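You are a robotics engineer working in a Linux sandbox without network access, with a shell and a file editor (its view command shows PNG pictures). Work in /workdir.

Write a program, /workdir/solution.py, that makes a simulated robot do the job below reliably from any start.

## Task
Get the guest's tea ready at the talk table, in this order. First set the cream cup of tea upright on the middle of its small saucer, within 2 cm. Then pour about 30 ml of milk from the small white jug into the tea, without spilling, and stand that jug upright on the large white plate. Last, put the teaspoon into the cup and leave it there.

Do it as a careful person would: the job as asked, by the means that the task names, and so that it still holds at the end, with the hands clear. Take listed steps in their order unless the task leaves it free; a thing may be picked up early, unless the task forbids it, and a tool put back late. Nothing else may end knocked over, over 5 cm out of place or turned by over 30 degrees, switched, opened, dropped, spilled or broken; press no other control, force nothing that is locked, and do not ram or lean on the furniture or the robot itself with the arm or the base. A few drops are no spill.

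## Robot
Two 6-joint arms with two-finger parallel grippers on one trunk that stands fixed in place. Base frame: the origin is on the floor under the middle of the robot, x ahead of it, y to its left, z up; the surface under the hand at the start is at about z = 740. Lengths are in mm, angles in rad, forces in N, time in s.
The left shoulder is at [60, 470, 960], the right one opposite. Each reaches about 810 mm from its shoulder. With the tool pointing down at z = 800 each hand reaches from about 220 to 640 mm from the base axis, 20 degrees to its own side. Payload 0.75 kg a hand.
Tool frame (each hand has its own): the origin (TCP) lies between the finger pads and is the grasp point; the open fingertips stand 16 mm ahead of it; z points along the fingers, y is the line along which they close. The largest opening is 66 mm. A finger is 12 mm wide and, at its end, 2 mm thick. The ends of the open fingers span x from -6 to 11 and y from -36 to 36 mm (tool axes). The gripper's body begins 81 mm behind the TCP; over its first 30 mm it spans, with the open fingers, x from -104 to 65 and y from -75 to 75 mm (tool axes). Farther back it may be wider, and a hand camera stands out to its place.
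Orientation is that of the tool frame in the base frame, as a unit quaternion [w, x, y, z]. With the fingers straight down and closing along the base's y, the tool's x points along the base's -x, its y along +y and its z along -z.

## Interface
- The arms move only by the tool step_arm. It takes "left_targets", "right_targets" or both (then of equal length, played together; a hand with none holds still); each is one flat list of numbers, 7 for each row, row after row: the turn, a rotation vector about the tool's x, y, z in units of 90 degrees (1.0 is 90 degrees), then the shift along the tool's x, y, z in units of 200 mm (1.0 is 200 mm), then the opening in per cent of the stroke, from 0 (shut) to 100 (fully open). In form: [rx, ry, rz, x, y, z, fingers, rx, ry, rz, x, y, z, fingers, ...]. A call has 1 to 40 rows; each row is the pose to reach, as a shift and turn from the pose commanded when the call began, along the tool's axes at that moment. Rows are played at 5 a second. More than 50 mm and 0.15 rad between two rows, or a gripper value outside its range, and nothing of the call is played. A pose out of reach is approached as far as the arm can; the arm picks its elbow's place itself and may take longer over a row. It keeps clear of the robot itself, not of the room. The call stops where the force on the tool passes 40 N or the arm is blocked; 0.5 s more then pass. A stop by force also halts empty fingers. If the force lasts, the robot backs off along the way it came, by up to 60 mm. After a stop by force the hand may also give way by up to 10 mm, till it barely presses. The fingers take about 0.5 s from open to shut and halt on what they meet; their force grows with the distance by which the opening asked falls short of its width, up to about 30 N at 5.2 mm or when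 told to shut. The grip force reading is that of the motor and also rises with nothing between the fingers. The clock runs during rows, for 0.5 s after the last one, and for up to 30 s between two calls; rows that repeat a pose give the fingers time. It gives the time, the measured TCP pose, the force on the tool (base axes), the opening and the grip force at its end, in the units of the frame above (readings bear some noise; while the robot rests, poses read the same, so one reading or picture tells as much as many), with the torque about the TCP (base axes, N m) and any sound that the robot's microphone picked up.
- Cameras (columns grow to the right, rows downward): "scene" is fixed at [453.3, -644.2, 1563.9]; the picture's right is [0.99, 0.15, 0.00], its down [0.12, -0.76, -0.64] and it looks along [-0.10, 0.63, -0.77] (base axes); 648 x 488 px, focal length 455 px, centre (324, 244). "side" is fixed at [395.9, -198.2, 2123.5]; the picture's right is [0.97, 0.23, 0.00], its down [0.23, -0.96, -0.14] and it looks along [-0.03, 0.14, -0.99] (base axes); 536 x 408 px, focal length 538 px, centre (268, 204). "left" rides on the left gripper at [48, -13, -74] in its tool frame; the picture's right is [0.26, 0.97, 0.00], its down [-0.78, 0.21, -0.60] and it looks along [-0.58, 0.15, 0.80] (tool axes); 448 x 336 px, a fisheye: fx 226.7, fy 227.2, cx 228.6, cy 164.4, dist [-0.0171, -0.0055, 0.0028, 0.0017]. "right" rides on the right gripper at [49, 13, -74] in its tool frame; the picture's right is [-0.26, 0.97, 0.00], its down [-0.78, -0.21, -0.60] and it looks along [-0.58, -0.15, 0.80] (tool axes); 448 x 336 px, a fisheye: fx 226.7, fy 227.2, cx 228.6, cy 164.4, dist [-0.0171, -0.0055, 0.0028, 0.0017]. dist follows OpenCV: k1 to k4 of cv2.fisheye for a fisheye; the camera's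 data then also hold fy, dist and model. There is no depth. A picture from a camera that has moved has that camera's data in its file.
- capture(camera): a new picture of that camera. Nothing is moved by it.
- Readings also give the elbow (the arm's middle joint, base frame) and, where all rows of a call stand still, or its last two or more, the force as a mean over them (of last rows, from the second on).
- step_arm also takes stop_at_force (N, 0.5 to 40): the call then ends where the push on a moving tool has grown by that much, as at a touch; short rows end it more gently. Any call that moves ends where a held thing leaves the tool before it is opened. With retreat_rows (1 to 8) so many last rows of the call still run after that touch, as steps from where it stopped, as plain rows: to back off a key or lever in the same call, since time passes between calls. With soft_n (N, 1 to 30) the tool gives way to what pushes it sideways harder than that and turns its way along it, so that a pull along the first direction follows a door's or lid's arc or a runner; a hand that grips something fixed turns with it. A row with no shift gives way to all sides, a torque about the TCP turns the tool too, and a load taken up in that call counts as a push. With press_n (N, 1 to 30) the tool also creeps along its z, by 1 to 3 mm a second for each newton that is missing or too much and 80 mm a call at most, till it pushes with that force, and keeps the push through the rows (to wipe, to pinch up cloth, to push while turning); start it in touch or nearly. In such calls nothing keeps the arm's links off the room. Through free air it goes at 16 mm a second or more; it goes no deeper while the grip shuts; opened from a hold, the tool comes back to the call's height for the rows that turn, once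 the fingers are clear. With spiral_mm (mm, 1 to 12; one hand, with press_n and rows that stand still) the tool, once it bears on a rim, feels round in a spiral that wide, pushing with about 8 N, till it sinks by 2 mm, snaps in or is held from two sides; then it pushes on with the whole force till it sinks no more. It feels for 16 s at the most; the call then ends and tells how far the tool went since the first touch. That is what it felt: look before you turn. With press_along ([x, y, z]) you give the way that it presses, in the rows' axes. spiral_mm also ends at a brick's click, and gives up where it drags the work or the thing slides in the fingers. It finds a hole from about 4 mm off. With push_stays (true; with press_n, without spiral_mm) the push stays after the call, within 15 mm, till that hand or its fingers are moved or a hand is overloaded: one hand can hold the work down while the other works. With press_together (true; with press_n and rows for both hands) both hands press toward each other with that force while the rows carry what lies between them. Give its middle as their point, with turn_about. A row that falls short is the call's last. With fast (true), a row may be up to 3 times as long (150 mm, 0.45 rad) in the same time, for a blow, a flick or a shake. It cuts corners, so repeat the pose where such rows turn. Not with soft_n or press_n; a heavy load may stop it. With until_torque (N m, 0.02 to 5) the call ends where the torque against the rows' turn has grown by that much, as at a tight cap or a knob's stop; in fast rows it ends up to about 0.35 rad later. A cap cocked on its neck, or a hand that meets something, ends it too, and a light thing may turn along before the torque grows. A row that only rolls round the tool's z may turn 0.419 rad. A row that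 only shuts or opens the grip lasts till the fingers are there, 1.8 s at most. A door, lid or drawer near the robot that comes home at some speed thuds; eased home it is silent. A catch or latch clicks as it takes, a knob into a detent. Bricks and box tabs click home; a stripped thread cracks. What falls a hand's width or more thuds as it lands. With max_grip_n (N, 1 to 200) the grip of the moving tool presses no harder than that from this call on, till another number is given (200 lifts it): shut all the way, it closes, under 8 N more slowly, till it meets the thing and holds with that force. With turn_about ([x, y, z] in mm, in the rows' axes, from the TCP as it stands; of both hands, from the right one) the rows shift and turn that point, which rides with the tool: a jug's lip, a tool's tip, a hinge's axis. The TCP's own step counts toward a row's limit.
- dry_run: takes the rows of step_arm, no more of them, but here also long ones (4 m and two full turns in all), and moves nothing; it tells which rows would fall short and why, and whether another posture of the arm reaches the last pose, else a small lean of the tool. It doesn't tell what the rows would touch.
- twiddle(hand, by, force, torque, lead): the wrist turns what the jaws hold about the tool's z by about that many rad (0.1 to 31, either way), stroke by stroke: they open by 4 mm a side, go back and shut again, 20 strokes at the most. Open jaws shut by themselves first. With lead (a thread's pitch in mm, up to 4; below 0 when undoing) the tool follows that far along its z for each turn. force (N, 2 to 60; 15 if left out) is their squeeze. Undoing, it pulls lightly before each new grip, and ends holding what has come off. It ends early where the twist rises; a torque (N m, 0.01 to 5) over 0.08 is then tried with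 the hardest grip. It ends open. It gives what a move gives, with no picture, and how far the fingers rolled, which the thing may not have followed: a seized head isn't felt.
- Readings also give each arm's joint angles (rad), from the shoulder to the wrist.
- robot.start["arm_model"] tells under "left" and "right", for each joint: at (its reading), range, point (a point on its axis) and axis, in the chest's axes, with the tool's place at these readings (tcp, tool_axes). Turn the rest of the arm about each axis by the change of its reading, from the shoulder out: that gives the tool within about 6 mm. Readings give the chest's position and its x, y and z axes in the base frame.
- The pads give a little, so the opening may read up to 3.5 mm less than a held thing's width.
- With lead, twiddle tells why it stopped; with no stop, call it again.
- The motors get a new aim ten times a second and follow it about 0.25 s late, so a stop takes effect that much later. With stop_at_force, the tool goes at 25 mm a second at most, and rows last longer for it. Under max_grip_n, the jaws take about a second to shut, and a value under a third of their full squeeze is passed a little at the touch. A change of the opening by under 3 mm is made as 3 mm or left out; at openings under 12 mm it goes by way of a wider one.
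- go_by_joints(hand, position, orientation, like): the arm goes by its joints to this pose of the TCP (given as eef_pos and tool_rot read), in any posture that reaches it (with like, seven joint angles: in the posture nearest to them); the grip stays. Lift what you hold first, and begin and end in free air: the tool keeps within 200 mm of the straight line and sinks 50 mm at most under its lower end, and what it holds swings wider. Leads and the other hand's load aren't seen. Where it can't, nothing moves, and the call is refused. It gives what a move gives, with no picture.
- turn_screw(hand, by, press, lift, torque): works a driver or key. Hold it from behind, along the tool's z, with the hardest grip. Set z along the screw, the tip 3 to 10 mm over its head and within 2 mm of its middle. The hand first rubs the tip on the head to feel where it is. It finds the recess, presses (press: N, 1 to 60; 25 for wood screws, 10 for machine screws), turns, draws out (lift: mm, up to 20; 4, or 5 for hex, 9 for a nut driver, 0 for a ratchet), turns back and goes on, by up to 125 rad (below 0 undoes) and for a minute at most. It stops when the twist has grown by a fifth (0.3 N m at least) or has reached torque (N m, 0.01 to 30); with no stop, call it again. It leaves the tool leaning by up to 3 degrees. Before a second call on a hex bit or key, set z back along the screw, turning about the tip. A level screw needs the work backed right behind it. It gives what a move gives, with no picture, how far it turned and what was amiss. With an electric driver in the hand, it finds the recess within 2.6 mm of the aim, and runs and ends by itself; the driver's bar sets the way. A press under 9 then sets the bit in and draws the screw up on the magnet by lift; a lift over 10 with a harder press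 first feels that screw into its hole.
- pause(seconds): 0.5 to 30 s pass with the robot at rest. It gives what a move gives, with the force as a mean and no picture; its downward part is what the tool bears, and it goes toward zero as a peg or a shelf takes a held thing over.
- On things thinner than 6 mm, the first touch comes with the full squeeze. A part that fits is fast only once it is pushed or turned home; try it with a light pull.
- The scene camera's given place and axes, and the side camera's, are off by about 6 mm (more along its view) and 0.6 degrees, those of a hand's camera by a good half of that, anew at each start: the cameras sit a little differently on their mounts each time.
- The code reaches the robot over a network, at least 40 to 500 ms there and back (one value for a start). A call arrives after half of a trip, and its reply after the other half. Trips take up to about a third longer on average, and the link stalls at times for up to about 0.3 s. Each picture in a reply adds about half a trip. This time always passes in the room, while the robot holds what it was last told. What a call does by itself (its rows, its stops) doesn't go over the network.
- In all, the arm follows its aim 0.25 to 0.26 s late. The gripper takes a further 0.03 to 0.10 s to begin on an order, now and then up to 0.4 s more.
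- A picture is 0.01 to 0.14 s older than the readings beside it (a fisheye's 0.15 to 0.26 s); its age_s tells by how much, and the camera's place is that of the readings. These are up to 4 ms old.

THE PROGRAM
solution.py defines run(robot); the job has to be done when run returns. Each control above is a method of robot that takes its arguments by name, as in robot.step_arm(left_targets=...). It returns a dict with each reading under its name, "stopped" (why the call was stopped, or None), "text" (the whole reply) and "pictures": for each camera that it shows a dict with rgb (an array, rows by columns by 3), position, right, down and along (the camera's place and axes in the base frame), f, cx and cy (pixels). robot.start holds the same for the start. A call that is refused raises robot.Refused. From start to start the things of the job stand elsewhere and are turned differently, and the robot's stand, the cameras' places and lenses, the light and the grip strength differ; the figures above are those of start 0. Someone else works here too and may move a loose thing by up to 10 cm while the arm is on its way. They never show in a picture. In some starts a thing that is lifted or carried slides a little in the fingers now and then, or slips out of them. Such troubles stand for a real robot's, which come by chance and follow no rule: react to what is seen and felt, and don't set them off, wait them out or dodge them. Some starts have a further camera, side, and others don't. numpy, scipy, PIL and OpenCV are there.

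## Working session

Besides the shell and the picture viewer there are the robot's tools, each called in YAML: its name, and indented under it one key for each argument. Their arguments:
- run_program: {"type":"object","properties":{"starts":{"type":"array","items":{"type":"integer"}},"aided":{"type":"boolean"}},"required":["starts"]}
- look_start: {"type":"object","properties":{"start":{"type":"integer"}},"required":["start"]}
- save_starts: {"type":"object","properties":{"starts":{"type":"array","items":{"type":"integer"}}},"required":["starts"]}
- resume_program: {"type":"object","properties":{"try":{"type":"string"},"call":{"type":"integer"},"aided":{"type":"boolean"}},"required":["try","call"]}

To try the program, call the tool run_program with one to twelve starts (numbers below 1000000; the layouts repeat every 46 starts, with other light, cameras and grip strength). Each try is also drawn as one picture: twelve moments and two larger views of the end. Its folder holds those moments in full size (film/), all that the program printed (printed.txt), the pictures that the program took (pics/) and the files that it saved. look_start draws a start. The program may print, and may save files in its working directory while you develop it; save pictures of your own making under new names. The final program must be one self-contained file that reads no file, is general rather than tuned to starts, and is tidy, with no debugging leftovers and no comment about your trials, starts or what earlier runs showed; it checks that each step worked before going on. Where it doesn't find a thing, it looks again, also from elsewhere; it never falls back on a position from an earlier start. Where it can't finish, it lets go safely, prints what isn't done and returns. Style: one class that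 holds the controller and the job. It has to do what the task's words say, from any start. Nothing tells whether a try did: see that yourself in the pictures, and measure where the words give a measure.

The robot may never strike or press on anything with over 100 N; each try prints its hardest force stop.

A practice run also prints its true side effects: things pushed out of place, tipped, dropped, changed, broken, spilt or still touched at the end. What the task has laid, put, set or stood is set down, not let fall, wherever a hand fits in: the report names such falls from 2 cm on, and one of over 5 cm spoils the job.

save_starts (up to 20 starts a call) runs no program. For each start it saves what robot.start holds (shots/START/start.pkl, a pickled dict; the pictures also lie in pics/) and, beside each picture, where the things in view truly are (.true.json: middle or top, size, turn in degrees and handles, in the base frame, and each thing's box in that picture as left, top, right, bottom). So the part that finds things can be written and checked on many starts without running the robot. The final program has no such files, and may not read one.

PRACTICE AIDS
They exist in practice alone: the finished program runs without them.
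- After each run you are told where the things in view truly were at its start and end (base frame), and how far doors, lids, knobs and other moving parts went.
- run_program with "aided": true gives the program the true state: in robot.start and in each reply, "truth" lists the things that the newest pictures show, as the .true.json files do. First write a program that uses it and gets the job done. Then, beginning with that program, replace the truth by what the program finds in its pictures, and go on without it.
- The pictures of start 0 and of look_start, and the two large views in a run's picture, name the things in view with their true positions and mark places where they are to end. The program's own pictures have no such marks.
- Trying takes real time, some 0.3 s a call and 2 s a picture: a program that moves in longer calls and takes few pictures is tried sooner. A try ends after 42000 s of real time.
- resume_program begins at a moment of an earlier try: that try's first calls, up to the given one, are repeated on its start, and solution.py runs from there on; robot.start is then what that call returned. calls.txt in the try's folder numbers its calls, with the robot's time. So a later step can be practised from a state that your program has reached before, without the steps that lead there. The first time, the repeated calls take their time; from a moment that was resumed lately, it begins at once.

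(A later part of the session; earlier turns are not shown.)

```bash
cd /workdir; cat dev/q8.py dev/q9.py dev/q10.py dev/mk.sh dev/harness.py dev/ed.py; ls -la /tmp/tea.pkl
```

```text
from lib import *
import os
D=pickle.load(open('/tmp/tea.pkl','rb')) if os.path.exists('/tmp/tea.pkl') else {}
for run in sorted(sum([glob.glob(f'/workdir/runs/{p}*') for p in sys.argv[1:]],[])):
    name=run.split('/')[-1]
    if name in D or not os.path.exists(run+'/log.pkl'): continue
    try: L=pickle.load(open(run+'/log.pkl','rb'))
    except Exception: continue
    if not any('tea_eye' in e for e in L): continue
    j=TeaService(Record(start=L[0]['r'])); rows=[]; tr={int(l.split()[0]):l.split() for l in open(run+'/trace.txt') if ' TEA ' in l}; top=None
    for i,e in enumerate(L):
        if 'left_eef_pos' in e['r']: j.reading=e['r']
        t=[t for t in e['r'].get('truth') or [] if t['name']=='milk jug']
        if t: top=max(top or 0,t[0]['tilt'])
        if 'tea_eye' not in e: continue
        j.believe((*e['belief'][:3],FACE_UP)); cam=e['args']['camera']; view=j.view_of(cam,e['r']['pictures'][cam]); eye=e['tea_eye']
        z=np.arange(36,66,0.1); around=heading(-eye[:3,3])+np.linspace(-72,72,73)*DEG
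        wall=(TEA_RADIUS*level(around)+z[:,None,None]*UP).reshape(-1,3); uv=project(view.picture,eye,wall)
        to_jug=inverse(j.where('jug'))@j.where('cup')
        seen=(in_sight(view,uv)&through_mouth(wall,eye[:3,3],4.5)&~behind(j.shapes['jug'],apply(to_jug,wall),apply(to_jug,eye[:3,3]),8))
        rows.append(dict(i=i,col=sample(blur(view.rgb,0.5),uv.reshape(len(z),-1,2)).astype(np.float16),seen=seen.reshape(len(z),-1),eye=eye,top=top,old=float(tr[i][2]) if i in tr else np.nan))
    D[name]=rows; del L
pickle.dump(D,open('/tmp/tea.pkl','wb')); print(len(D),sum(map(len,D.values())))
from lib import *
D=pickle.load(open('/tmp/tea.pkl','rb')); z=np.arange(36,66,0.1)
def strips(names,read=None,out='/workdir/dev/v.png',n=7):
    rows=[]
    for name in names:
        ims=[]; R=read(D[name]) if read else None
        for k,r in list(enumerate(D[name]))[-n:]:
            c=r['col'].astype(np.float32); c=c*np.clip(200/np.percentile(c[r['seen']],90),1,2.5); c=np.where(r['seen'][...,None],c,c*0.3)
            im=cv2.resize(np.clip(c,0,255).astype(np.uint8)[::-1,:,::-1].copy(),(110,120),interpolation=cv2.INTER_AREA)
            if np.isfinite(r['old']): y=int((66-r['old'])*4); cv2.line(im,(0,y),(12,y),(0,0,255),1)
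            if R is not None and np.isfinite(R[k]): y=int((66-R[k])*4); cv2.line(im,(98,y),(110,y),(0,255,0),1)
            cv2.putText(im,f"{r['top']}",(2,10),0,0.35,(0,255,255),1); ims.append(im)
        ims=[np.zeros((120,110,3),np.uint8)]*(n-len(ims))+ims; row=np.hstack(ims); cv2.putText(row,name[:3]+name[9:].join(['_','']),(30,10),0,0.4,(255,255,0),1); rows.append(row)
    if len(rows)%2: rows.append(0*rows[0])
    h=len(rows)//2; cv2.imwrite(out,np.hstack([np.vstack(rows[:h]),np.vstack(rows[h:])]))
if __name__=='__main__': strips([n for n in sorted(D) if len(D[n])>1][eval(sys.argv[1])])
from q9 import *
def profile(r,kind,half=8,span=54):
    k=slice(36-span//2,37+span//2); c=r['col'].astype(np.float32)[:,k]; seen=r['seen'][:,k]
    if kind!='lin':
        c=100*np.log(c+15); m=c.mean(-1,keepdims=True); c=m+{'log':1,'c2':2,'c3':3,'c4':4}[kind]*(c-m)
    st=np.ma.array(norm(c[2*half:]-c[:-2*half]),mask=~(seen[2*half:]&seen[:-2*half]))
    return z[half:-half],np.ma.median(st,1).filled(0)*(st.count(1)>10)
def centre(zz,ch,peak):
    w=np.maximum(ch-0.6*ch[peak],0)*(np.abs(zz-zz[peak])<2.5); return w@zz/w.sum()
if __name__=='__main__':
  T={}
  for n,rows in D.items():
    t=[]
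    for r in rows:
        zz,ch=profile(r,'lin'); ok=(zz>40)&(zz<61); t.append(centre(zz,ch,np.argmax(ch*ok)))
    T[n]=t
  T['037_start106'][-3:]=[49.3,53.3,57.5]
  for kind in ('lin','log','c2','c3','c4'):
    res=[]
    for n,rows in D.items():
        for k,r in enumerate(rows):
            zz,ch=profile(r,kind); t=T[n][k]; near=np.abs(zz-t)<1.3; pk=np.argmax(ch*near)
            above=ch[(zz>t+2.5)&(zz<max(61,t+3))].max(); lo=max(T[n][:k] or [42])-1.3; below=ch[(zz<t-2.5)&(zz>lo)].max(initial=0.1); allbelow=ch[(zz<t-2.5)&(zz>40)].max(initial=.1)
            res.append((ch[pk]/above,ch[pk]/below,ch[pk]/allbelow,ch[pk],centre(zz,ch,pk)-t,n,k))
    print(kind)
    for c,lab in enumerate(('above','below','allbelow','peak')): print('  ',lab,[f"{r[c]:.1f}:{r[5][:3]}_{r[5][9:]}.{r[6]}" for r in sorted(res,key=lambda r:r[c])[:7]])
    d=np.array([r[4] for r in res]); first=np.array([T[r[5]][r[6]]<45.2 for r in res]); print('   shift dark',d[first].mean().round(2),d[first].std().round(2),'milky',d[~first].mean().round(2),d[~first].std().round(2))
#!/bin/bash
cd /workdir; cat src/*.py dev/harness.py "$@" > solution.py; python3 -m py_compile solution.py && echo built


import pickle, time, traceback
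np.set_printoptions(suppress=True,linewidth=200,precision=1)
NAMES={'cup':'tea cup','saucer':'saucer','jug':'milk jug','plate':'side plate','spoon':'teaspoon','glass':'tall glass'}
LOGF=open('trace.txt','w')
class Tap:
    def __init__(s,robot): s.robot=robot; s.start=robot.start; s.Refused=robot.Refused; s.log=[dict(call='start',args={},r=robot.start)]; s.truth={}; s.note(robot.start)
    def note(s,r):
        for t in r.get('truth') or []: s.truth[t['name']]=t
    def say(s,*a): print(len(s.log)-1,*a,file=LOGF,flush=True)
    def __getattr__(s,n):
        def call(**kw):
            r=getattr(s.robot,n)(**kw); s.log.append(dict(call=n,args=kw,r=r)); s.note(r)
            if r.get('stopped'): s.say('STOP',r['stopped'])
            if 'out of reach' in r.get('text',''): s.say('REACH')
            for l in r.get('text','').split('\n'):
                if 'sound' in l or 'heard' in l: s.say('SOUND',l[:120])
            return r
        return call
    def save(s): pickle.dump(s.log,open('log.pkl','wb'))
def keep(job,view,tag=''):
    L=job.sightings(view,job.known()); job.robot.log[-1].update(tag=tag,lines={k:l.uv for k,l in L.items()},eye=job.where(view.name+' camera'),poses={k:job.where(k) for k in job.known()+list(HANDS)})
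class Dev(TeaService):
    focus='cup'
    def say(s,*a): s.robot.say(*a)
    def tr(s,k):
        t=s.robot.truth.get(NAMES[k])
        if k not in s.value: return ''
        T=s.where(k); c=apply(T,{'cup':[13.8,0,36.5],'jug':[18,0,50],'spoon':[0,0,7]}.get(k,[0,0,10]))
        return f"{k} {c} y{heading(T[:3,0])/DEG:.0f} t{tilt_of(T)/DEG:.1f}"+(f" | d{c-t['centre']} y{t['yaw']:.0f} t{t['tilt']}" if t else '')
    def look(s,cam,after=0.5):
        if cam in s.views: return s.views[cam]
        b=s.belief(); tag=sys._getframe(1).f_code.co_name
        if tag=='<listcomp>' or tag=='<genexpr>': tag=sys._getframe(2).f_code.co_name
        v=super().look(cam,after); keep(s,v,tag); s.robot.log[-1].update(belief=b,match=dict(v.match))
        s.say(cam,tag,' '.join(f'{k[:3]}{x*100:.0f}' for k,x in v.match.items()),'|',s.tr(s.focus),f'w{s.width(cam)}' if cam in HANDS else ''); return v
    def find_in(s,views,k,*a):
        r=super().find_in(views,k,*a)
        if r: s.say('FOUND',[v.name for v in views],[round(float(v.match[k]),2) for v in views],s.tr(k))
        return r
    def forget(s,k): s.say('FORGET',s.tr(k)); super().forget(k)
    def vantage(s,*a): r=super().vantage(*a); s.say('VANTAGE',a,r); return r
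    def relay(s,k,g): s.say('RELAY',k); return super().relay(k,g)
    def carry(s,k,w): s.say('CARRY',k,w.steps[0,:3,3],f'risk{w.risk:.0f}'); return super().carry(k,w)
    def pick(s,k,p):
        s.focus=k; z=p.grasp[:3,2]; s.say('PICK',k,p.hand,f"sector{heading(apply(p.grasp,PAD))/DEG:.0f} az{heading(z)/DEG:.0f} pitch{np.arcsin(-z[2])/DEG:.0f} xz{p.grasp[2,0]:.1f} risk{p.risk:.0f}"); return super().pick(k,p)
    def tea_level(s,v,eye):
        s.robot.log[-1]['tea_eye']=eye; r=super().tea_level(v,eye); s.say(f"TEA {r:.2f} ml{(r-(s.tea_before or r))*ML_PER_MM:.1f} tilt{pour_tilt(s.where('jug'))/DEG:.1f} far{norm(eye[:3,3]-80*UP):.0f} el{np.arcsin(unit(eye[:3,3]-80*UP)[2])/DEG:.0f} t{s.reading['time_s']}"); return r
    def attempt(s,step):
        def f():
            try: return step()
            except Hitch as e: s.say('HITCH',e); print('HITCH',len(s.robot.log),e); raise
        return super().attempt(f)
import sys
def restore(tap,run,call):
    L=pickle.load(open(f'/workdir/runs/{run}/log.pkl','rb')); tap.start=L[0]['r']; j=Dev(tap)
    for i,e in enumerate(L[:call+1]):
        if 'left_eef_pos' in e['r']: j.reading=e['r']
        for h in HANDS:
            rows=e['args'].get(h+'_targets')
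            if rows:
                r=np.array(rows[-7:]); a=j.arms[h]; a.grip=r[6]; a.command=j.read_pose(h) if e['r']['stopped'] else a.command@pose(rot(r[:3]*90*DEG),r[3:6]*200)
        if 'belief' in e: b=e['belief']; j.believe((*b[:3],FACE_DOWN if len(b)>3 and b[3].pieces[0,2]<5 else FACE_UP))
    for h in HANDS: j.arms[h].load=sum(GRASPS[n].mass for n in j.held_by(h))
    j.old=L; return j
def run(robot):
    tap=Tap(robot); j=restore(tap,*RESUME) if 'RESUME' in globals() else Dev(tap); t=time.time()
    try: globals().get('experiment',Dev.run)(j); print(f'poured {j.poured:.1f} real {time.time()-t:.0f}s cpu {time.process_time():.0f}s')
    except Exception: print(traceback.format_exc()[-700:])
    finally: tap.save()
def sub(f,a,b):
    f='/workdir/src/'+f.removesuffix('.py')+'.py'; s=open(f).read(); assert s.count(a)==1,(f,a,s.count(a)); open(f,'w').write(s.replace(a,b))
def between(f,a,b,new):
    f='/workdir/src/'+f.removesuffix('.py')+'.py'; s=open(f).read(); assert s.count(a)==1,(f,a,s.count(a)); i=s.index(a); j=s.index(b,i+1) if b else len(s); open(f,'w').write(s[:i]+new+s[j:])
-rw-r--r-- 1 agent agent 56672274 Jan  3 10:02 /tmp/tea.pkl
```

```bash
cd /workdir; cat src/d_arm.py src/e_estimate.py
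```

```text
# ---------------------------------------------------------------- the arms

HANDS = {"left": -1.0, "right": 1.0}
UPPER_ARM = np.array([60.0, 0.0, 300.0])
FOREARM, WRIST_TO_TCP = 300.0, 199.8
JOINTS_LOW = np.array([-1.5, -1.0, 0.78, -2.6, 0.25, -2.85])
JOINTS_HIGH = np.array([2.2, 1.12, 2.7, 2.6, 2.08, 2.85])
MOMENT_EASY, MOMENT_HIGH = 11.7, 12.85


def other_than(hand):
    return "left" if hand == "right" else "right"


def shoulder(hand):
    return np.array([60.0, -470.0 * HANDS[hand], 960.0])


def parked(hand):
    """Out of the other arm's way and of the fixed cameras' view of the table."""
    return pose(pointing(-20 * DEG * HANDS[hand], 90 * DEG), [255, -560 * HANDS[hand], 1030])


def arm_frames(hand, q):
    """The tool's pose, and each joint's axis and a point on it."""
    side = HANDS[hand]
    upper = rot_z(side * q[..., 0]) @ rot_y(q[..., 1])
    fore = upper @ rot_y(q[..., 2] - np.pi / 2) @ rot_x(side * q[..., 3])
    tool = fore @ rot_y(q[..., 4]) @ rot_x(side * q[..., 5]) @ rot_y(np.pi / 2)
    elbow = shoulder(hand) + upper @ UPPER_ARM
    wrist = elbow + FOREARM * fore[..., 0]
    base = shoulder(hand) + 0 * elbow
    axes = [side * UP + 0 * elbow, upper[..., 1], upper[..., 1],
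            side * fore[..., 0], fore[..., 1], side * tool[..., 2]]
    return (pose(tool, wrist + WRIST_TO_TCP * tool[..., 2]), np.stack(axes, -2),
            np.stack([base, base, elbow, wrist, wrist, wrist], -2))


def tool_pose(hand, q):
    return arm_frames(hand, q)[0]


def solve_arm(hand, T):
    """Joint angles for the tool's pose with the wrist bent down; NaN where out of reach."""
    side, upper = HANDS[hand], norm(UPPER_ARM)
    wrist = T[..., :3, 3] - WRIST_TO_TCP * T[..., :3, 2] - shoulder(hand)
    waist, far = heading(wrist), norm(wrist)
    rise = np.arcsin(wrist[..., 2] / far)
    far = np.where(far < upper + FOREARM, far, np.nan)
    lift = np.arccos((upper ** 2 + far ** 2 - FOREARM ** 2) / (2 * upper * far)) + rise
    dip = np.arccos((FOREARM ** 2 + far ** 2 - upper ** 2) / (2 * FOREARM * far)) - rise
    lean = np.arctan2(UPPER_ARM[2], UPPER_ARM[0]) - lift
    M = transposed(rot_z(waist) @ rot_y(dip)) @ T[..., :3, :3] @ rot_y(-np.pi / 2)
    return np.stack([side * waist, lean, dip - lean + np.pi / 2,
                     side * np.arctan2(M[..., 1, 0], -M[..., 2, 0]),
                     np.arccos(np.clip(M[..., 0, 0], -1, 1)),
                     side * np.arctan2(M[..., 0, 1], M[..., 0, 2])], -1)


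def shoulder_moment(q, load):
    """What the arm's own weight and a load in kg put on the shoulder, in N m."""
    lean, dip = q[..., 1], q[..., 1] + q[..., 2] - np.pi / 2
    elbow = UPPER_ARM[0] * np.cos(lean) + UPPER_ARM[2] * np.sin(lean)
    wrist = elbow + FOREARM * np.cos(dip)
    ahead = np.cos(dip) * np.cos(q[..., 4]) - np.sin(dip) * np.sin(q[..., 4]) * np.cos(q[..., 3])
    own = 0.9 * (elbow + 1.5 * wrist + 80 * ahead)
    return 9.81e-3 * (own + load * (wrist + WRIST_TO_TCP * ahead))


def joint_margin(q, load=0.0):
    """Room to the nearest joint limit or to the most that the shoulder can lift, in rad."""
    room = np.minimum(q - JOINTS_LOW, JOINTS_HIGH - q) * [1, 1, 0.6, 1, 1, 1]
    strength = np.minimum(0.25 * (MOMENT_HIGH - shoulder_moment(q, load)),
                          3 * (q[..., 2] - 0.64 - 0.38 * load))
    return np.nan_to_num(np.minimum(room.min(-1), strength), nan=-9)


def path_margin(q, load=0.0):
    """The least joint margin along each path; negative where the wrist would flip."""
    jump = np.nan_to_num(np.abs(np.diff(q, axis=-2))).max((-1, -2), initial=0)
    return np.where(jump < 0.7, joint_margin(q, load).min(-1), -9)


def joint_lags(q, load):
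    """How far weight and friction leave each joint off its command, turning back and forward."""
    moment = shoulder_moment(q, load)
    return DEG * np.array([[0.18, 0.2 + 0.26 * moment, 0.7, 0.15, 0.3, 0.15],
                           [-0.17, 0.04 * moment, -0.2, -0.23, -0.15, -0.3]])


def lag_shares(way):
    """Weights of the two lags for joints that last turned this way, from -1 to 1."""
    return np.array([1 - way, 1 + way]) / 2


def stretched(q, load):
    """Whether friction would read as a collision if shoulder and elbow turned opposite ways."""
    return q[..., 2] < 0.97 + 0.4 * load


def resampled(path, run, along):
    return np.stack([np.interp(along, run, q) for q in path.T], 1)


def stairs(hand, path, load):
    """The path in legs, so that a stretched arm turns its shoulder and its elbow by turns."""
    step, far = np.diff(path, axis=0), stretched(path, load)
    opposed = (step[:, 1] * step[:, 2] < 0) & (far[:-1] | far[1:])
    legs, done = [], 0
    for first, last in np.flatnonzero(np.diff(np.r_[0, opposed, 0])).reshape(-1, 2):
        rise = (np.abs(path[last] - path[first])[1:3] * [2 * FOREARM, FOREARM]).min()
        if rise > 3:
            q = resampled(path, range(len(path)), np.linspace(first, last, 2 * int(rise / 25) + 3))
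            tops = q[1::2].copy()
            tops[:, 1:3] = np.minimum(q[:-1:2], q[2::2])[:, 1:3]
            T, _, points = arm_frames(hand, q[1::2])
            q[1::2] = solve_arm(hand, shifted(T, (arm_frames(hand, tops)[2] - points)[:, -1]))
            legs += [path[done:first + 1], *np.stack([q[:-1], q[1:]], 1)]
            done = last
    return [leg for leg in [*legs, path[done:]] if len(leg) > 1]


def slab(sections, spacing):
    """Points on a body given by rectangles: rows of z, x from, x to, y from, y to."""
    sections = np.array(sections, float)
    spans = np.ptp(sections[:, 0]), np.ptp(sections[:, 1:3]), np.ptp(sections[:, 3:])
    w, u, v = grid(*[np.linspace(0, 1, int(span / spacing) + 2) for span in spans])
    z = sections[0, 0] + w * spans[0]
    x0, x1, y0, y1 = [np.interp(z, sections[:, 0], column) for column in sections[:, 1:].T]
    on_face = (w % 1 == 0) | (u % 1 == 0) | (v % 1 == 0)
    return np.c_[x0 + u * (x1 - x0), y0 + v * (y1 - y0), z][on_face]


def finger_parts(width, spacing):
    """Convex parts of both fingers, in the tool's frame."""
    sections = [[-81, -26, 18, 7, 26], [-56, -27, 19, 7, 26], [-47, -25, 27, 6.5, 26],
                [-36, -21, 20, 5, 23], [-8, -11, 13, 2.5, 13], [17, -2, 8, 0, 2.3]]
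    parts = [slab(sections[i:j], spacing) + [0, width / 2, 0] for i, j in ((0, 4), (3, 6))]
    return parts + [part * [1, -1, 1] for part in parts]


def finger_shape(width):
    """The finger edges that a hand's own camera sees against the room."""
    outer = CubicSpline([0, 0.5, 1], [[8, 2.2, 16.9], [12.9, 13.1, -8], [17.5, 22.2, -30]])
    edges = [outer(np.linspace(1, 0.05, 38)), np.linspace([7.1, 0, 16.9], [-0.8, 0, 16.9], 10),
             np.linspace([-2.1, 0.1, 15.8], [-25.9, 6.7, -50], 59)]
    return thing([0, 1], [0, 0], [band((edge + [0, width / 2, 0]) * [1, side, 1], 0, (side,), (1,))
                                  for side in (1, -1) for edge in edges])


HAND_PARTS = [slab([[-111, -30, 30, -75, 75], [-81, -30, 30, -75, 75]], 25),
              slab([[-115, -104, 0, -40, 40], [-78, -104, 0, -40, 40]], 25),
              slab([[-125, 20, 68, -35, 35], [-68, 30, 68, -35, 35]], 25),
              slab([[-225, -35, 35, -35, 35], [-111, -45, 45, -45, 45]], 35)]
LINK = slab([[0, -35, 35, -35, 35], [300, -35, 35, -35, 35]], 40)


def arm_parts(hand, q):
    """Convex parts of the arm behind the fingers, in the base frame."""
    T, axes, points = arm_frames(hand, q)
    parts = [apply(T, part) for part in HAND_PARTS]
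    for joint in (1, 2):
        along = unit(points[..., joint + 1, :] - points[..., joint, :])
        R = np.stack([np.cross(axes[..., joint, :], along), axes[..., joint, :], along], -1)
        parts.append(apply(pose(R, points[..., joint, :]), LINK))
    return parts


def stride(hand, path):
    """Length of each step of a joint path, a rad of turn counting as 300 mm."""
    T = tool_pose(hand, path)
    turn = norm(rot_vector(transposed(T[:-1, :3, :3]) @ T[1:, :3, :3]))
    joint = np.abs(np.diff(path, axis=0)).max(1)
    return np.maximum(norm(np.diff(T[:, :3, 3], axis=0)), 300 * np.maximum(turn, joint))


def blend(A, B, count=12):
    """Poses along the straight way from A to B."""
    twist = twist_between(A, B)
    return np.array([nudged(A, share * twist) for share in np.linspace(0, 1, count)])


def rising(hand, q, by):
    """The joint path straight up, or up and toward the shoulder where the arm is too short."""
    T = tool_pose(hand, q)
    inward = level(heading(shoulder(hand) - T[:3, 3]))
    for back in (0, 0.3, 0.8):
        path = solve_arm(hand, blend(T, shifted(T, by * (UP + back * inward)), 6))
        if joint_margin(path).min() >= min(0, joint_margin(q)) - 0.05:
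            return path
    return q[None]


def gap_to_room(points):
    """Distance from the table, the robot's own platform and whatever stands at the ends."""
    x, y, z = np.moveaxis(points, -1, 0)
    platform = np.maximum(x - 182, z - 836)
    ends = np.maximum(np.maximum(450 - np.abs(y), 400 - x), z - 990)
    return np.minimum(z - TABLE, np.minimum(platform, ends))


# ---------------------------------------------------------------- the controller and the job

class Hitch(Exception):
    """A step went wrong and may be tried again."""


class Unfinished(Exception):
    """The job cannot go on."""


def spread(turn, shift):
    """Standard deviations of a pose, from degrees and mm."""
    return np.r_[np.broadcast_to(turn, 3) * DEG, np.broadcast_to(shift, 3)]


JOINT_ERROR = np.array([1.5, 0.9, 0.8, 2.6, 1.6, 2.2]) * DEG
JOINT_PLAY = np.array([0.12, 0.12, 0.15, 0.2, 0.2, 0.25]) * DEG
REVERSAL_SCATTER = np.array([0.9, 2.5, 1.5, 0.5, 0.5, 0.3])
BALANCED = np.array([0, 0.75, 0.45, 0, 0, 0])
STANDING = spread([0.05, 0.05, 8], [8, 8, 0.2])
HELD_MATCH, MATCH, FOUND, SURE = 0.28, 0.38, 0.44, 0.65
SHOWN, NEAR, RELAY_RISK = 0.3, 14.0, 30
HANDLED = "cup", "jug"
MILK, ML_PER_MM, ML_PER_RAD = 30.0, 4.7, 6.5 / DEG
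WORK_AREA = (200, -440), (800, 330)
LOOKOUTS = np.array([[370, 60, TABLE], [400, -220, TABLE], [540, 120, TABLE], [580, -200, TABLE]])
CLEAR_AREA = (335, -310), (690, 210)
FREE_SPOTS = np.stack(grid(np.arange(340, 581, 40), np.arange(-140, 141, 40), [TABLE]), 1)


class TeaService:
    def __init__(self, robot):
        self.robot, self.reading, self.random = robot, robot.start, np.random.default_rng(0)
        self.shapes = dict(cup=cup_shape(TEA_LEVEL), saucer=dish_shape(64.8, 16.3, 0.35),
                           jug=jug_shape(), plate=dish_shape(98.0, 19.5, 1.3),
                           spoon=FACE_UP, glass=glass_shape())
        pictures = robot.start["pictures"]
        self.fixed = [name for name in ("scene", "side") if name in pictures]
        names = [*self.shapes, *(f"{name} camera" for name in [*self.fixed, *HANDS]),
                 *(f"{hand} {part}" for hand in HANDS for part in ("error", "play"))]
        self.slot = {name: slice(6 * i, 6 * i + 6) for i, name in enumerate(names)}
        self.cov = np.zeros((6 * len(names),) * 2)
        self.value, self.parent, self.arms, self.views = {}, {}, {}, {}
        self.tea_before, self.poured, self.deepest = None, 0.0, DRY_TILT + 12 * DEG
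        self.setbacks = self.dead_ends = 0
        self.empty = {name: [] for name in self.shapes}
        for name in self.fixed:
            self.assume(f"{name} camera", stated_pose(pictures[name]), spread(0.5, 5))
        for hand in HANDS:
            mount = inverse(self.read_pose(hand)) @ stated_pose(pictures[hand])
            self.assume(f"{hand} camera", mount, spread(0.28, 2.8), hand)
            self.assume(f"{hand} error", np.zeros(6), JOINT_ERROR)
            self.assume(f"{hand} play", np.zeros(6), JOINT_PLAY)
            self.arms[hand] = Record(command=self.read_pose(hand), way=np.ones(6),
                                     lag=np.zeros((2, 6)), strength=MOMENT_EASY, grip=100.0,
                                     load=0.0, taken=None, way_back=None)

    # ------------------------------------------------------------ readings and the estimate

    def read_pose(self, hand):
        w, x, y, z = self.reading[f"{hand}_tool_rot"]
        return pose(Rotation.from_quat([x, y, z, w]).as_matrix(), self.reading[f"{hand}_eef_pos"])

    def read_joints(self, hand):
        return np.delete(self.reading[f"{hand}_joint angles"], 2)

    def width(self, hand):
        return self.reading[f"{hand}_grip_width"]

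    def joint_error(self, hand):
        return self.value[f"{hand} error"] + self.value[f"{hand} play"]

    def joints(self, hand):
        return self.read_joints(hand) + self.joint_error(hand)

    def known(self):
        return [name for name in self.shapes if name in self.value]

    def held_by(self, hand):
        return [name for name in self.known() if self.parent[name] == hand]

    def holder(self, name):
        return self.parent.get(name)

    def assume(self, name, value, deviation, parent=None):
        slot = self.slot[name]
        self.value[name], self.parent[name] = value, parent
        self.cov[slot] = self.cov[:, slot] = 0
        self.doubt(name, deviation)

    def doubt(self, name, deviation):
        self.cov[self.slot[name], self.slot[name]] += np.diag(deviation ** 2)

    def doubt_grip(self, name, turn, shift):
        """A held thing may have swung about the pads and slid between them."""
        lever = np.eye(6)
        lever[3:, :3] = np.cross(np.eye(3), self.value[name][:3, 3]).T
        lever = lever * spread([turn, 1.3 * turn, turn], [shift, 0.4 * shift, shift])
        self.cov[self.slot[name], self.slot[name]] += lever @ lever.T

    def belief(self):
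        return dict(self.value), dict(self.parent), self.cov.copy(), self.shapes["spoon"]

    def believe(self, belief):
        self.value, self.parent, self.cov = dict(belief[0]), dict(belief[1]), belief[2].copy()
        self.shapes["spoon"] = belief[3]

    @contextmanager
    def supposing(self, name, value=None, parent=None):
        """Try out a place for the thing; the estimate is as before afterwards."""
        belief = self.belief()
        if value is not None:
            self.assume(name, value, STANDING, parent)
        try:
            yield
        finally:
            self.believe(belief)

    def fade_play(self, hand, travel):
        """What is known of the joints' play holds less, the farther each has turned."""
        slot, kept = self.slot[f"{hand} play"], np.exp(-(np.abs(travel) + norm(travel)) / 0.4)
        self.value[f"{hand} play"] = self.value[f"{hand} play"] * kept
        self.cov[slot] *= kept[:, None]
        self.cov[:, slot] *= kept
        self.doubt(f"{hand} play", JOINT_PLAY * np.sqrt(1 - kept ** 2))
        self.doubt(f"{hand} error", 0.03 * JOINT_ERROR * np.sqrt(np.abs(travel)))

    def locate(self, name):
        """Pose of a hand, camera or thing, and its motion about the origin per state error."""
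        motion = np.zeros((6, len(self.cov)))
        if name is None:
            return np.eye(4), motion
        if name in HANDS:
            T, axes, points = arm_frames(name, self.joints(name))
            for part in ("error", "play"):
                motion[:, self.slot[f"{name} {part}"]] = np.c_[axes, np.cross(points, axes)].T
            return T, motion
        base, motion = self.locate(self.parent[name])
        T, R = base @ self.value[name], base[:3, :3]
        motion[:, self.slot[name]] = np.block([[R, 0 * R], [np.cross(T[:3, 3], R.T).T, R]])
        return T, motion

    def where(self, name):
        return self.locate(name)[0]

    def correct(self, prior, change):
        for name, value in prior.items():
            step = change[self.slot[name]]
            self.value[name] = value + step if value.ndim == 1 else nudged(value, step)

    # ------------------------------------------------------------ seeing

    def view_of(self, camera, picture):
        """The picture prepared for matching, blind where the robot is in the way."""
        view = make_view(camera, picture)
        eye, blind = self.where(f"{camera} camera"), np.zeros(view.grey.shape, np.uint8)
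        for hand in HANDS:
            parts = [apply(self.where(hand), part) for part in finger_parts(self.width(hand), 6)]
            if hand != camera:
                parts += arm_parts(hand, self.joints(hand))
            for part in parts:
                ahead = part[unit(part - eye[:3, 3]) @ eye[:3, 2] > 0.15]
                if len(ahead) > 2:
                    hull = cv2.convexHull(project(picture, eye, ahead).round().astype(np.int32))
                    cv2.fillConvexPoly(blind, hull, 1)
        view.blind = cv2.dilate(blind, np.ones((9, 9), np.uint8)) > 0
        if "dist" in picture:
            v, u = np.indices(blind.shape)
            view.blind |= np.hypot(u - picture["cx"], v - picture["cy"]) > 1.03 * picture["f"]
        return view

    def visible_line(self, view, name, place, eye, spacing):
        """The part of a thing's outline that the view can show, and what share that is."""
        line = outline(self.shapes[name], place, view.picture, eye, spacing)
        seen = in_sight(view, line.uv) & (unit(line.points - eye[:3, 3]) @ eye[:3, 2] > 0.2)
        for other in {"cup", "jug", "glass"} & set(self.known()) - {name}:
            frame = inverse(self.where(other))
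            seen &= ~behind(self.shapes[other], apply(frame, line.points),
                            apply(frame, eye[:3, 3]), 2)
        return part_of(line, seen), seen.mean() if seen.size else 0.0

    def shown(self, view, name, place):
        return self.visible_line(view, name, place, self.where(f"{view.name} camera"), 3.0)[1]

    def sightings(self, view, names, spacing=3.0):
        """Expected outlines in the view, each with its pixels' motion per state error."""
        eye, eye_motion = self.locate(f"{view.name} camera")
        lines = {}
        for name in names:
            if name == "fingers":
                place, motion = self.locate(view.name)
                line = outline(finger_shape(self.width(view.name)), place, view.picture, eye)
                line = part_of(line, in_sight(view, line.uv))
            else:
                place, motion = self.locate(name)
                line = self.visible_line(view, name, place, eye, spacing)[0]
            if len(line.uv) * spacing > 24:
                slopes = pixel_slopes(view.picture, eye, line)
                line.motion = (np.concatenate([np.cross(line.points[:, None], slopes), slopes], -1)
                               @ (motion - eye_motion))
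                lines[name] = line
        return lines

    def search(self, view, names, prior, root):
        """The state error, in standard deviations, that best lays the outlines on edges."""
        found, scatter = np.zeros(root.shape[1]), None
        for stage in range(9):
            lines = self.sightings(view, names, 5.0).values()
            if not lines:
                break
            uv, normal, polarity, motion = [np.concatenate([vars(line)[key] for line in lines])
                                            for key in ("uv", "normal", "polarity", "motion")]
            weight = np.concatenate([np.full(len(line.uv), min(0.8, 25 / len(line.uv)))
                                     for line in lines])
            motion = motion @ root
            across = np.einsum("nc,nck->nk", normal, motion) / np.sqrt(len(uv))
            if scatter is None:
                _, size, ways = np.linalg.svd(across, full_matrices=False)
                scatter = 1.2 * ways[size > 0.2]
            blurred = np.linalg.norm(across @ scatter.T)
            if blurred < 0.5:
                break
            reach = min([5, 4, 3, 3, 2, 2, 1, 1, 1][stage], int(0.5 * blurred + 0.8))
            steps = self.random.standard_normal((2500, len(scatter))) @ scatter
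            steps[0] = 0
            guesses = uv + (steps @ motion.reshape(-1, len(found)).T).reshape(len(steps), -1, 2)
            score = (edge_support(view, reach, guesses, normal, polarity) @ weight
                     - 0.25 * norm(found + steps) ** 2)
            best = steps[np.argsort(-score)[:40]]
            found = found + best[:5].mean(0)
            scatter = (best - best[:5].mean(0)) * np.sqrt(1.3 / len(best))
            self.correct(prior, root @ found)
        return found

    def fit(self, view, names, search=True):
        """Update the estimate with these things' outlines; tells how well each one matched."""
        size, ways = np.linalg.eigh(self.cov)
        root = ways[:, size > 1e-12] * np.sqrt(size[size > 1e-12])
        prior = dict(self.value)
        found = self.search(view, names, prior, root) if search else np.zeros(root.shape[1])
        for reach, leniency in ((3.5, 0.65), (3, 0.8), (2.5, 1), (2, 1), (2, 1)):
            information, pull, match = np.eye(len(found)), np.zeros(len(found)), {}
            for name, line in self.sightings(view, names).items():
                offset, clear = nearest_edges(view, line.uv, line.normal, line.polarity, reach)
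                weight = clear / (1 + (2 * offset / reach) ** 2) ** 2
                match[name] = weight.sum() / (len(weight) + 6)
                if match[name] > leniency * (HELD_MATCH if self.holder(name) else MATCH):
                    across = np.einsum("nc,nck->nk", line.normal, line.motion) @ root
                    weighted = across.T * weight * min(0.6, 50 / len(weight))
                    information += weighted @ across
                    pull += weighted @ (offset + across @ found)
            found = np.linalg.solve(information, pull)
            self.correct(prior, root @ found)
        self.cov = root @ np.linalg.solve(information, root.T)
        return match

    def scan(self, view, name, corner, far_corner, step, yaws, z):
        """The spots of a grid, and the edge support of the thing at each yaw and spot."""
        eye, shape = self.where(f"{view.name} camera"), self.shapes[name]
        spots = np.stack(grid(*[np.arange(a, b, step) for a, b in zip(corner, far_corner)], [z]), 1)
        tile = np.clip(0.15 * (eye[2, 3] - z), 25, 100)
        tiles = np.unique(spots // tile, axis=0, return_inverse=True)[1].ravel()
        scores = np.zeros((len(yaws), len(spots)))
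        for members in (tiles == i for i in range(tiles.max() + 1)):
            middle = spots[members].mean(0)
            distance = norm(middle - eye[:3, 3])
            if (middle - eye[:3, 3]) @ eye[:3, 2] < 0.35 * distance:
                continue
            reach = int(np.clip(round(0.6 * step * view.picture["f"] / distance), 1, 5))
            lines = [outline(shape, pose(rot_z(yaw), middle), view.picture, eye, 3.0 + reach)
                     for yaw in yaws]
            size = np.mean([len(line.uv) for line in lines]) + 10
            for i, line in enumerate(lines):
                slopes = pixel_slopes(view.picture, eye, line).reshape(-1, 3)
                moved = ((spots[members] - middle) @ slopes.T).reshape(members.sum(), -1, 2)
                support = edge_support(view, reach, line.uv + moved, line.normal, line.polarity)
                scores[i, members] = support.sum(1) / size
        return spots, scores

    def match_at(self, view, name, place):
        line, share = self.visible_line(view, name, place, self.where(f"{view.name} camera"), 3.0)
        if len(line.uv) < 12 or share < SHOWN:
            return 0.0
        offset, clear = nearest_edges(view, line.uv, line.normal, line.polarity, 2.5)
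        return (clear / (1 + (0.6 * offset) ** 2) ** 2).sum() / (len(clear) + 10)

    def candidates(self, view, name, corner, far_corner, z):
        """The likeliest places of the thing in that region, as (match, pose), best first."""
        turns = self.shapes[name].turns
        yaws = np.arange(0, 360, 15 if name == "spoon" else 90 if turns else 360) * DEG
        spots, scores = self.scan(view, name, corner, far_corner, 5, yaws, z)
        for other in set(self.known()) - {name}:
            if self.parent[other] is None and abs(self.where(other)[2, 3] - z) < 3:
                apart = 0.8 * (max(self.shapes[name].radii) + max(self.shapes[other].radii))
                scores[:, norm(spots - self.where(other)[:3, 3]) < apart] = 0
        found = []
        while len(found) < 4 and scores.max() > 0.05:
            yaw, spot = yaws[scores.max(1).argmax()], spots[scores.max(0).argmax()]
            scores[:, norm(spots - spot) < 30] = 0
            for half, step, swings in ((9, 3, np.arange(0, 360, 10)), (3, 1, np.arange(-8, 9, 2))):
                tried = yaw + (swings if turns else swings[:1]) * DEG
                square = spot[:2] - half, spot[:2] + half + 1
                near, score = self.scan(view, name, *square, step, tried, z)
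                yaw, spot = tried[score.max(1).argmax()], near[score.max(0).argmax()]
            place = pose(rot_z(yaw), spot)
            found.append((self.match_at(view, name, place), place))
        return sorted(found, key=lambda item: -item[0])

    def track_held(self, name, views):
        """Follow a held vessel that has sagged or slid in the fingers."""
        def trial(turn):
            with self.supposing(name):
                self.doubt_grip(name, turn, 0.4 * turn)
                return sum(self.fit(view, [name]).get(name, 0) for view in views), self.value[name]

        self.doubt_grip(name, 1, 0.5)
        match, grip = max(map(trial, (5, 10, 10, 15, 15, 20)), key=lambda result: result[0])
        if match > max(trial(0)[0] + 0.04 * len(views), HELD_MATCH):
            self.assume(name, grip, spread(1.5, 1.5), self.holder(name))

    def look(self, camera, after=0.5):
        """Update the estimate with a picture, unless nothing has moved since that camera's last."""
        if camera not in self.views:
            self.reading = self.robot.pause(seconds=after)
            view = self.view_of(camera, self.robot.capture(camera=camera)["pictures"][camera])
            for name in set(self.held_by(camera)) & set(HANDLED):
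                self.track_held(name, [view])
            view.match = self.fit(view, self.known())
            self.views[camera] = view
        return self.views[camera]
```

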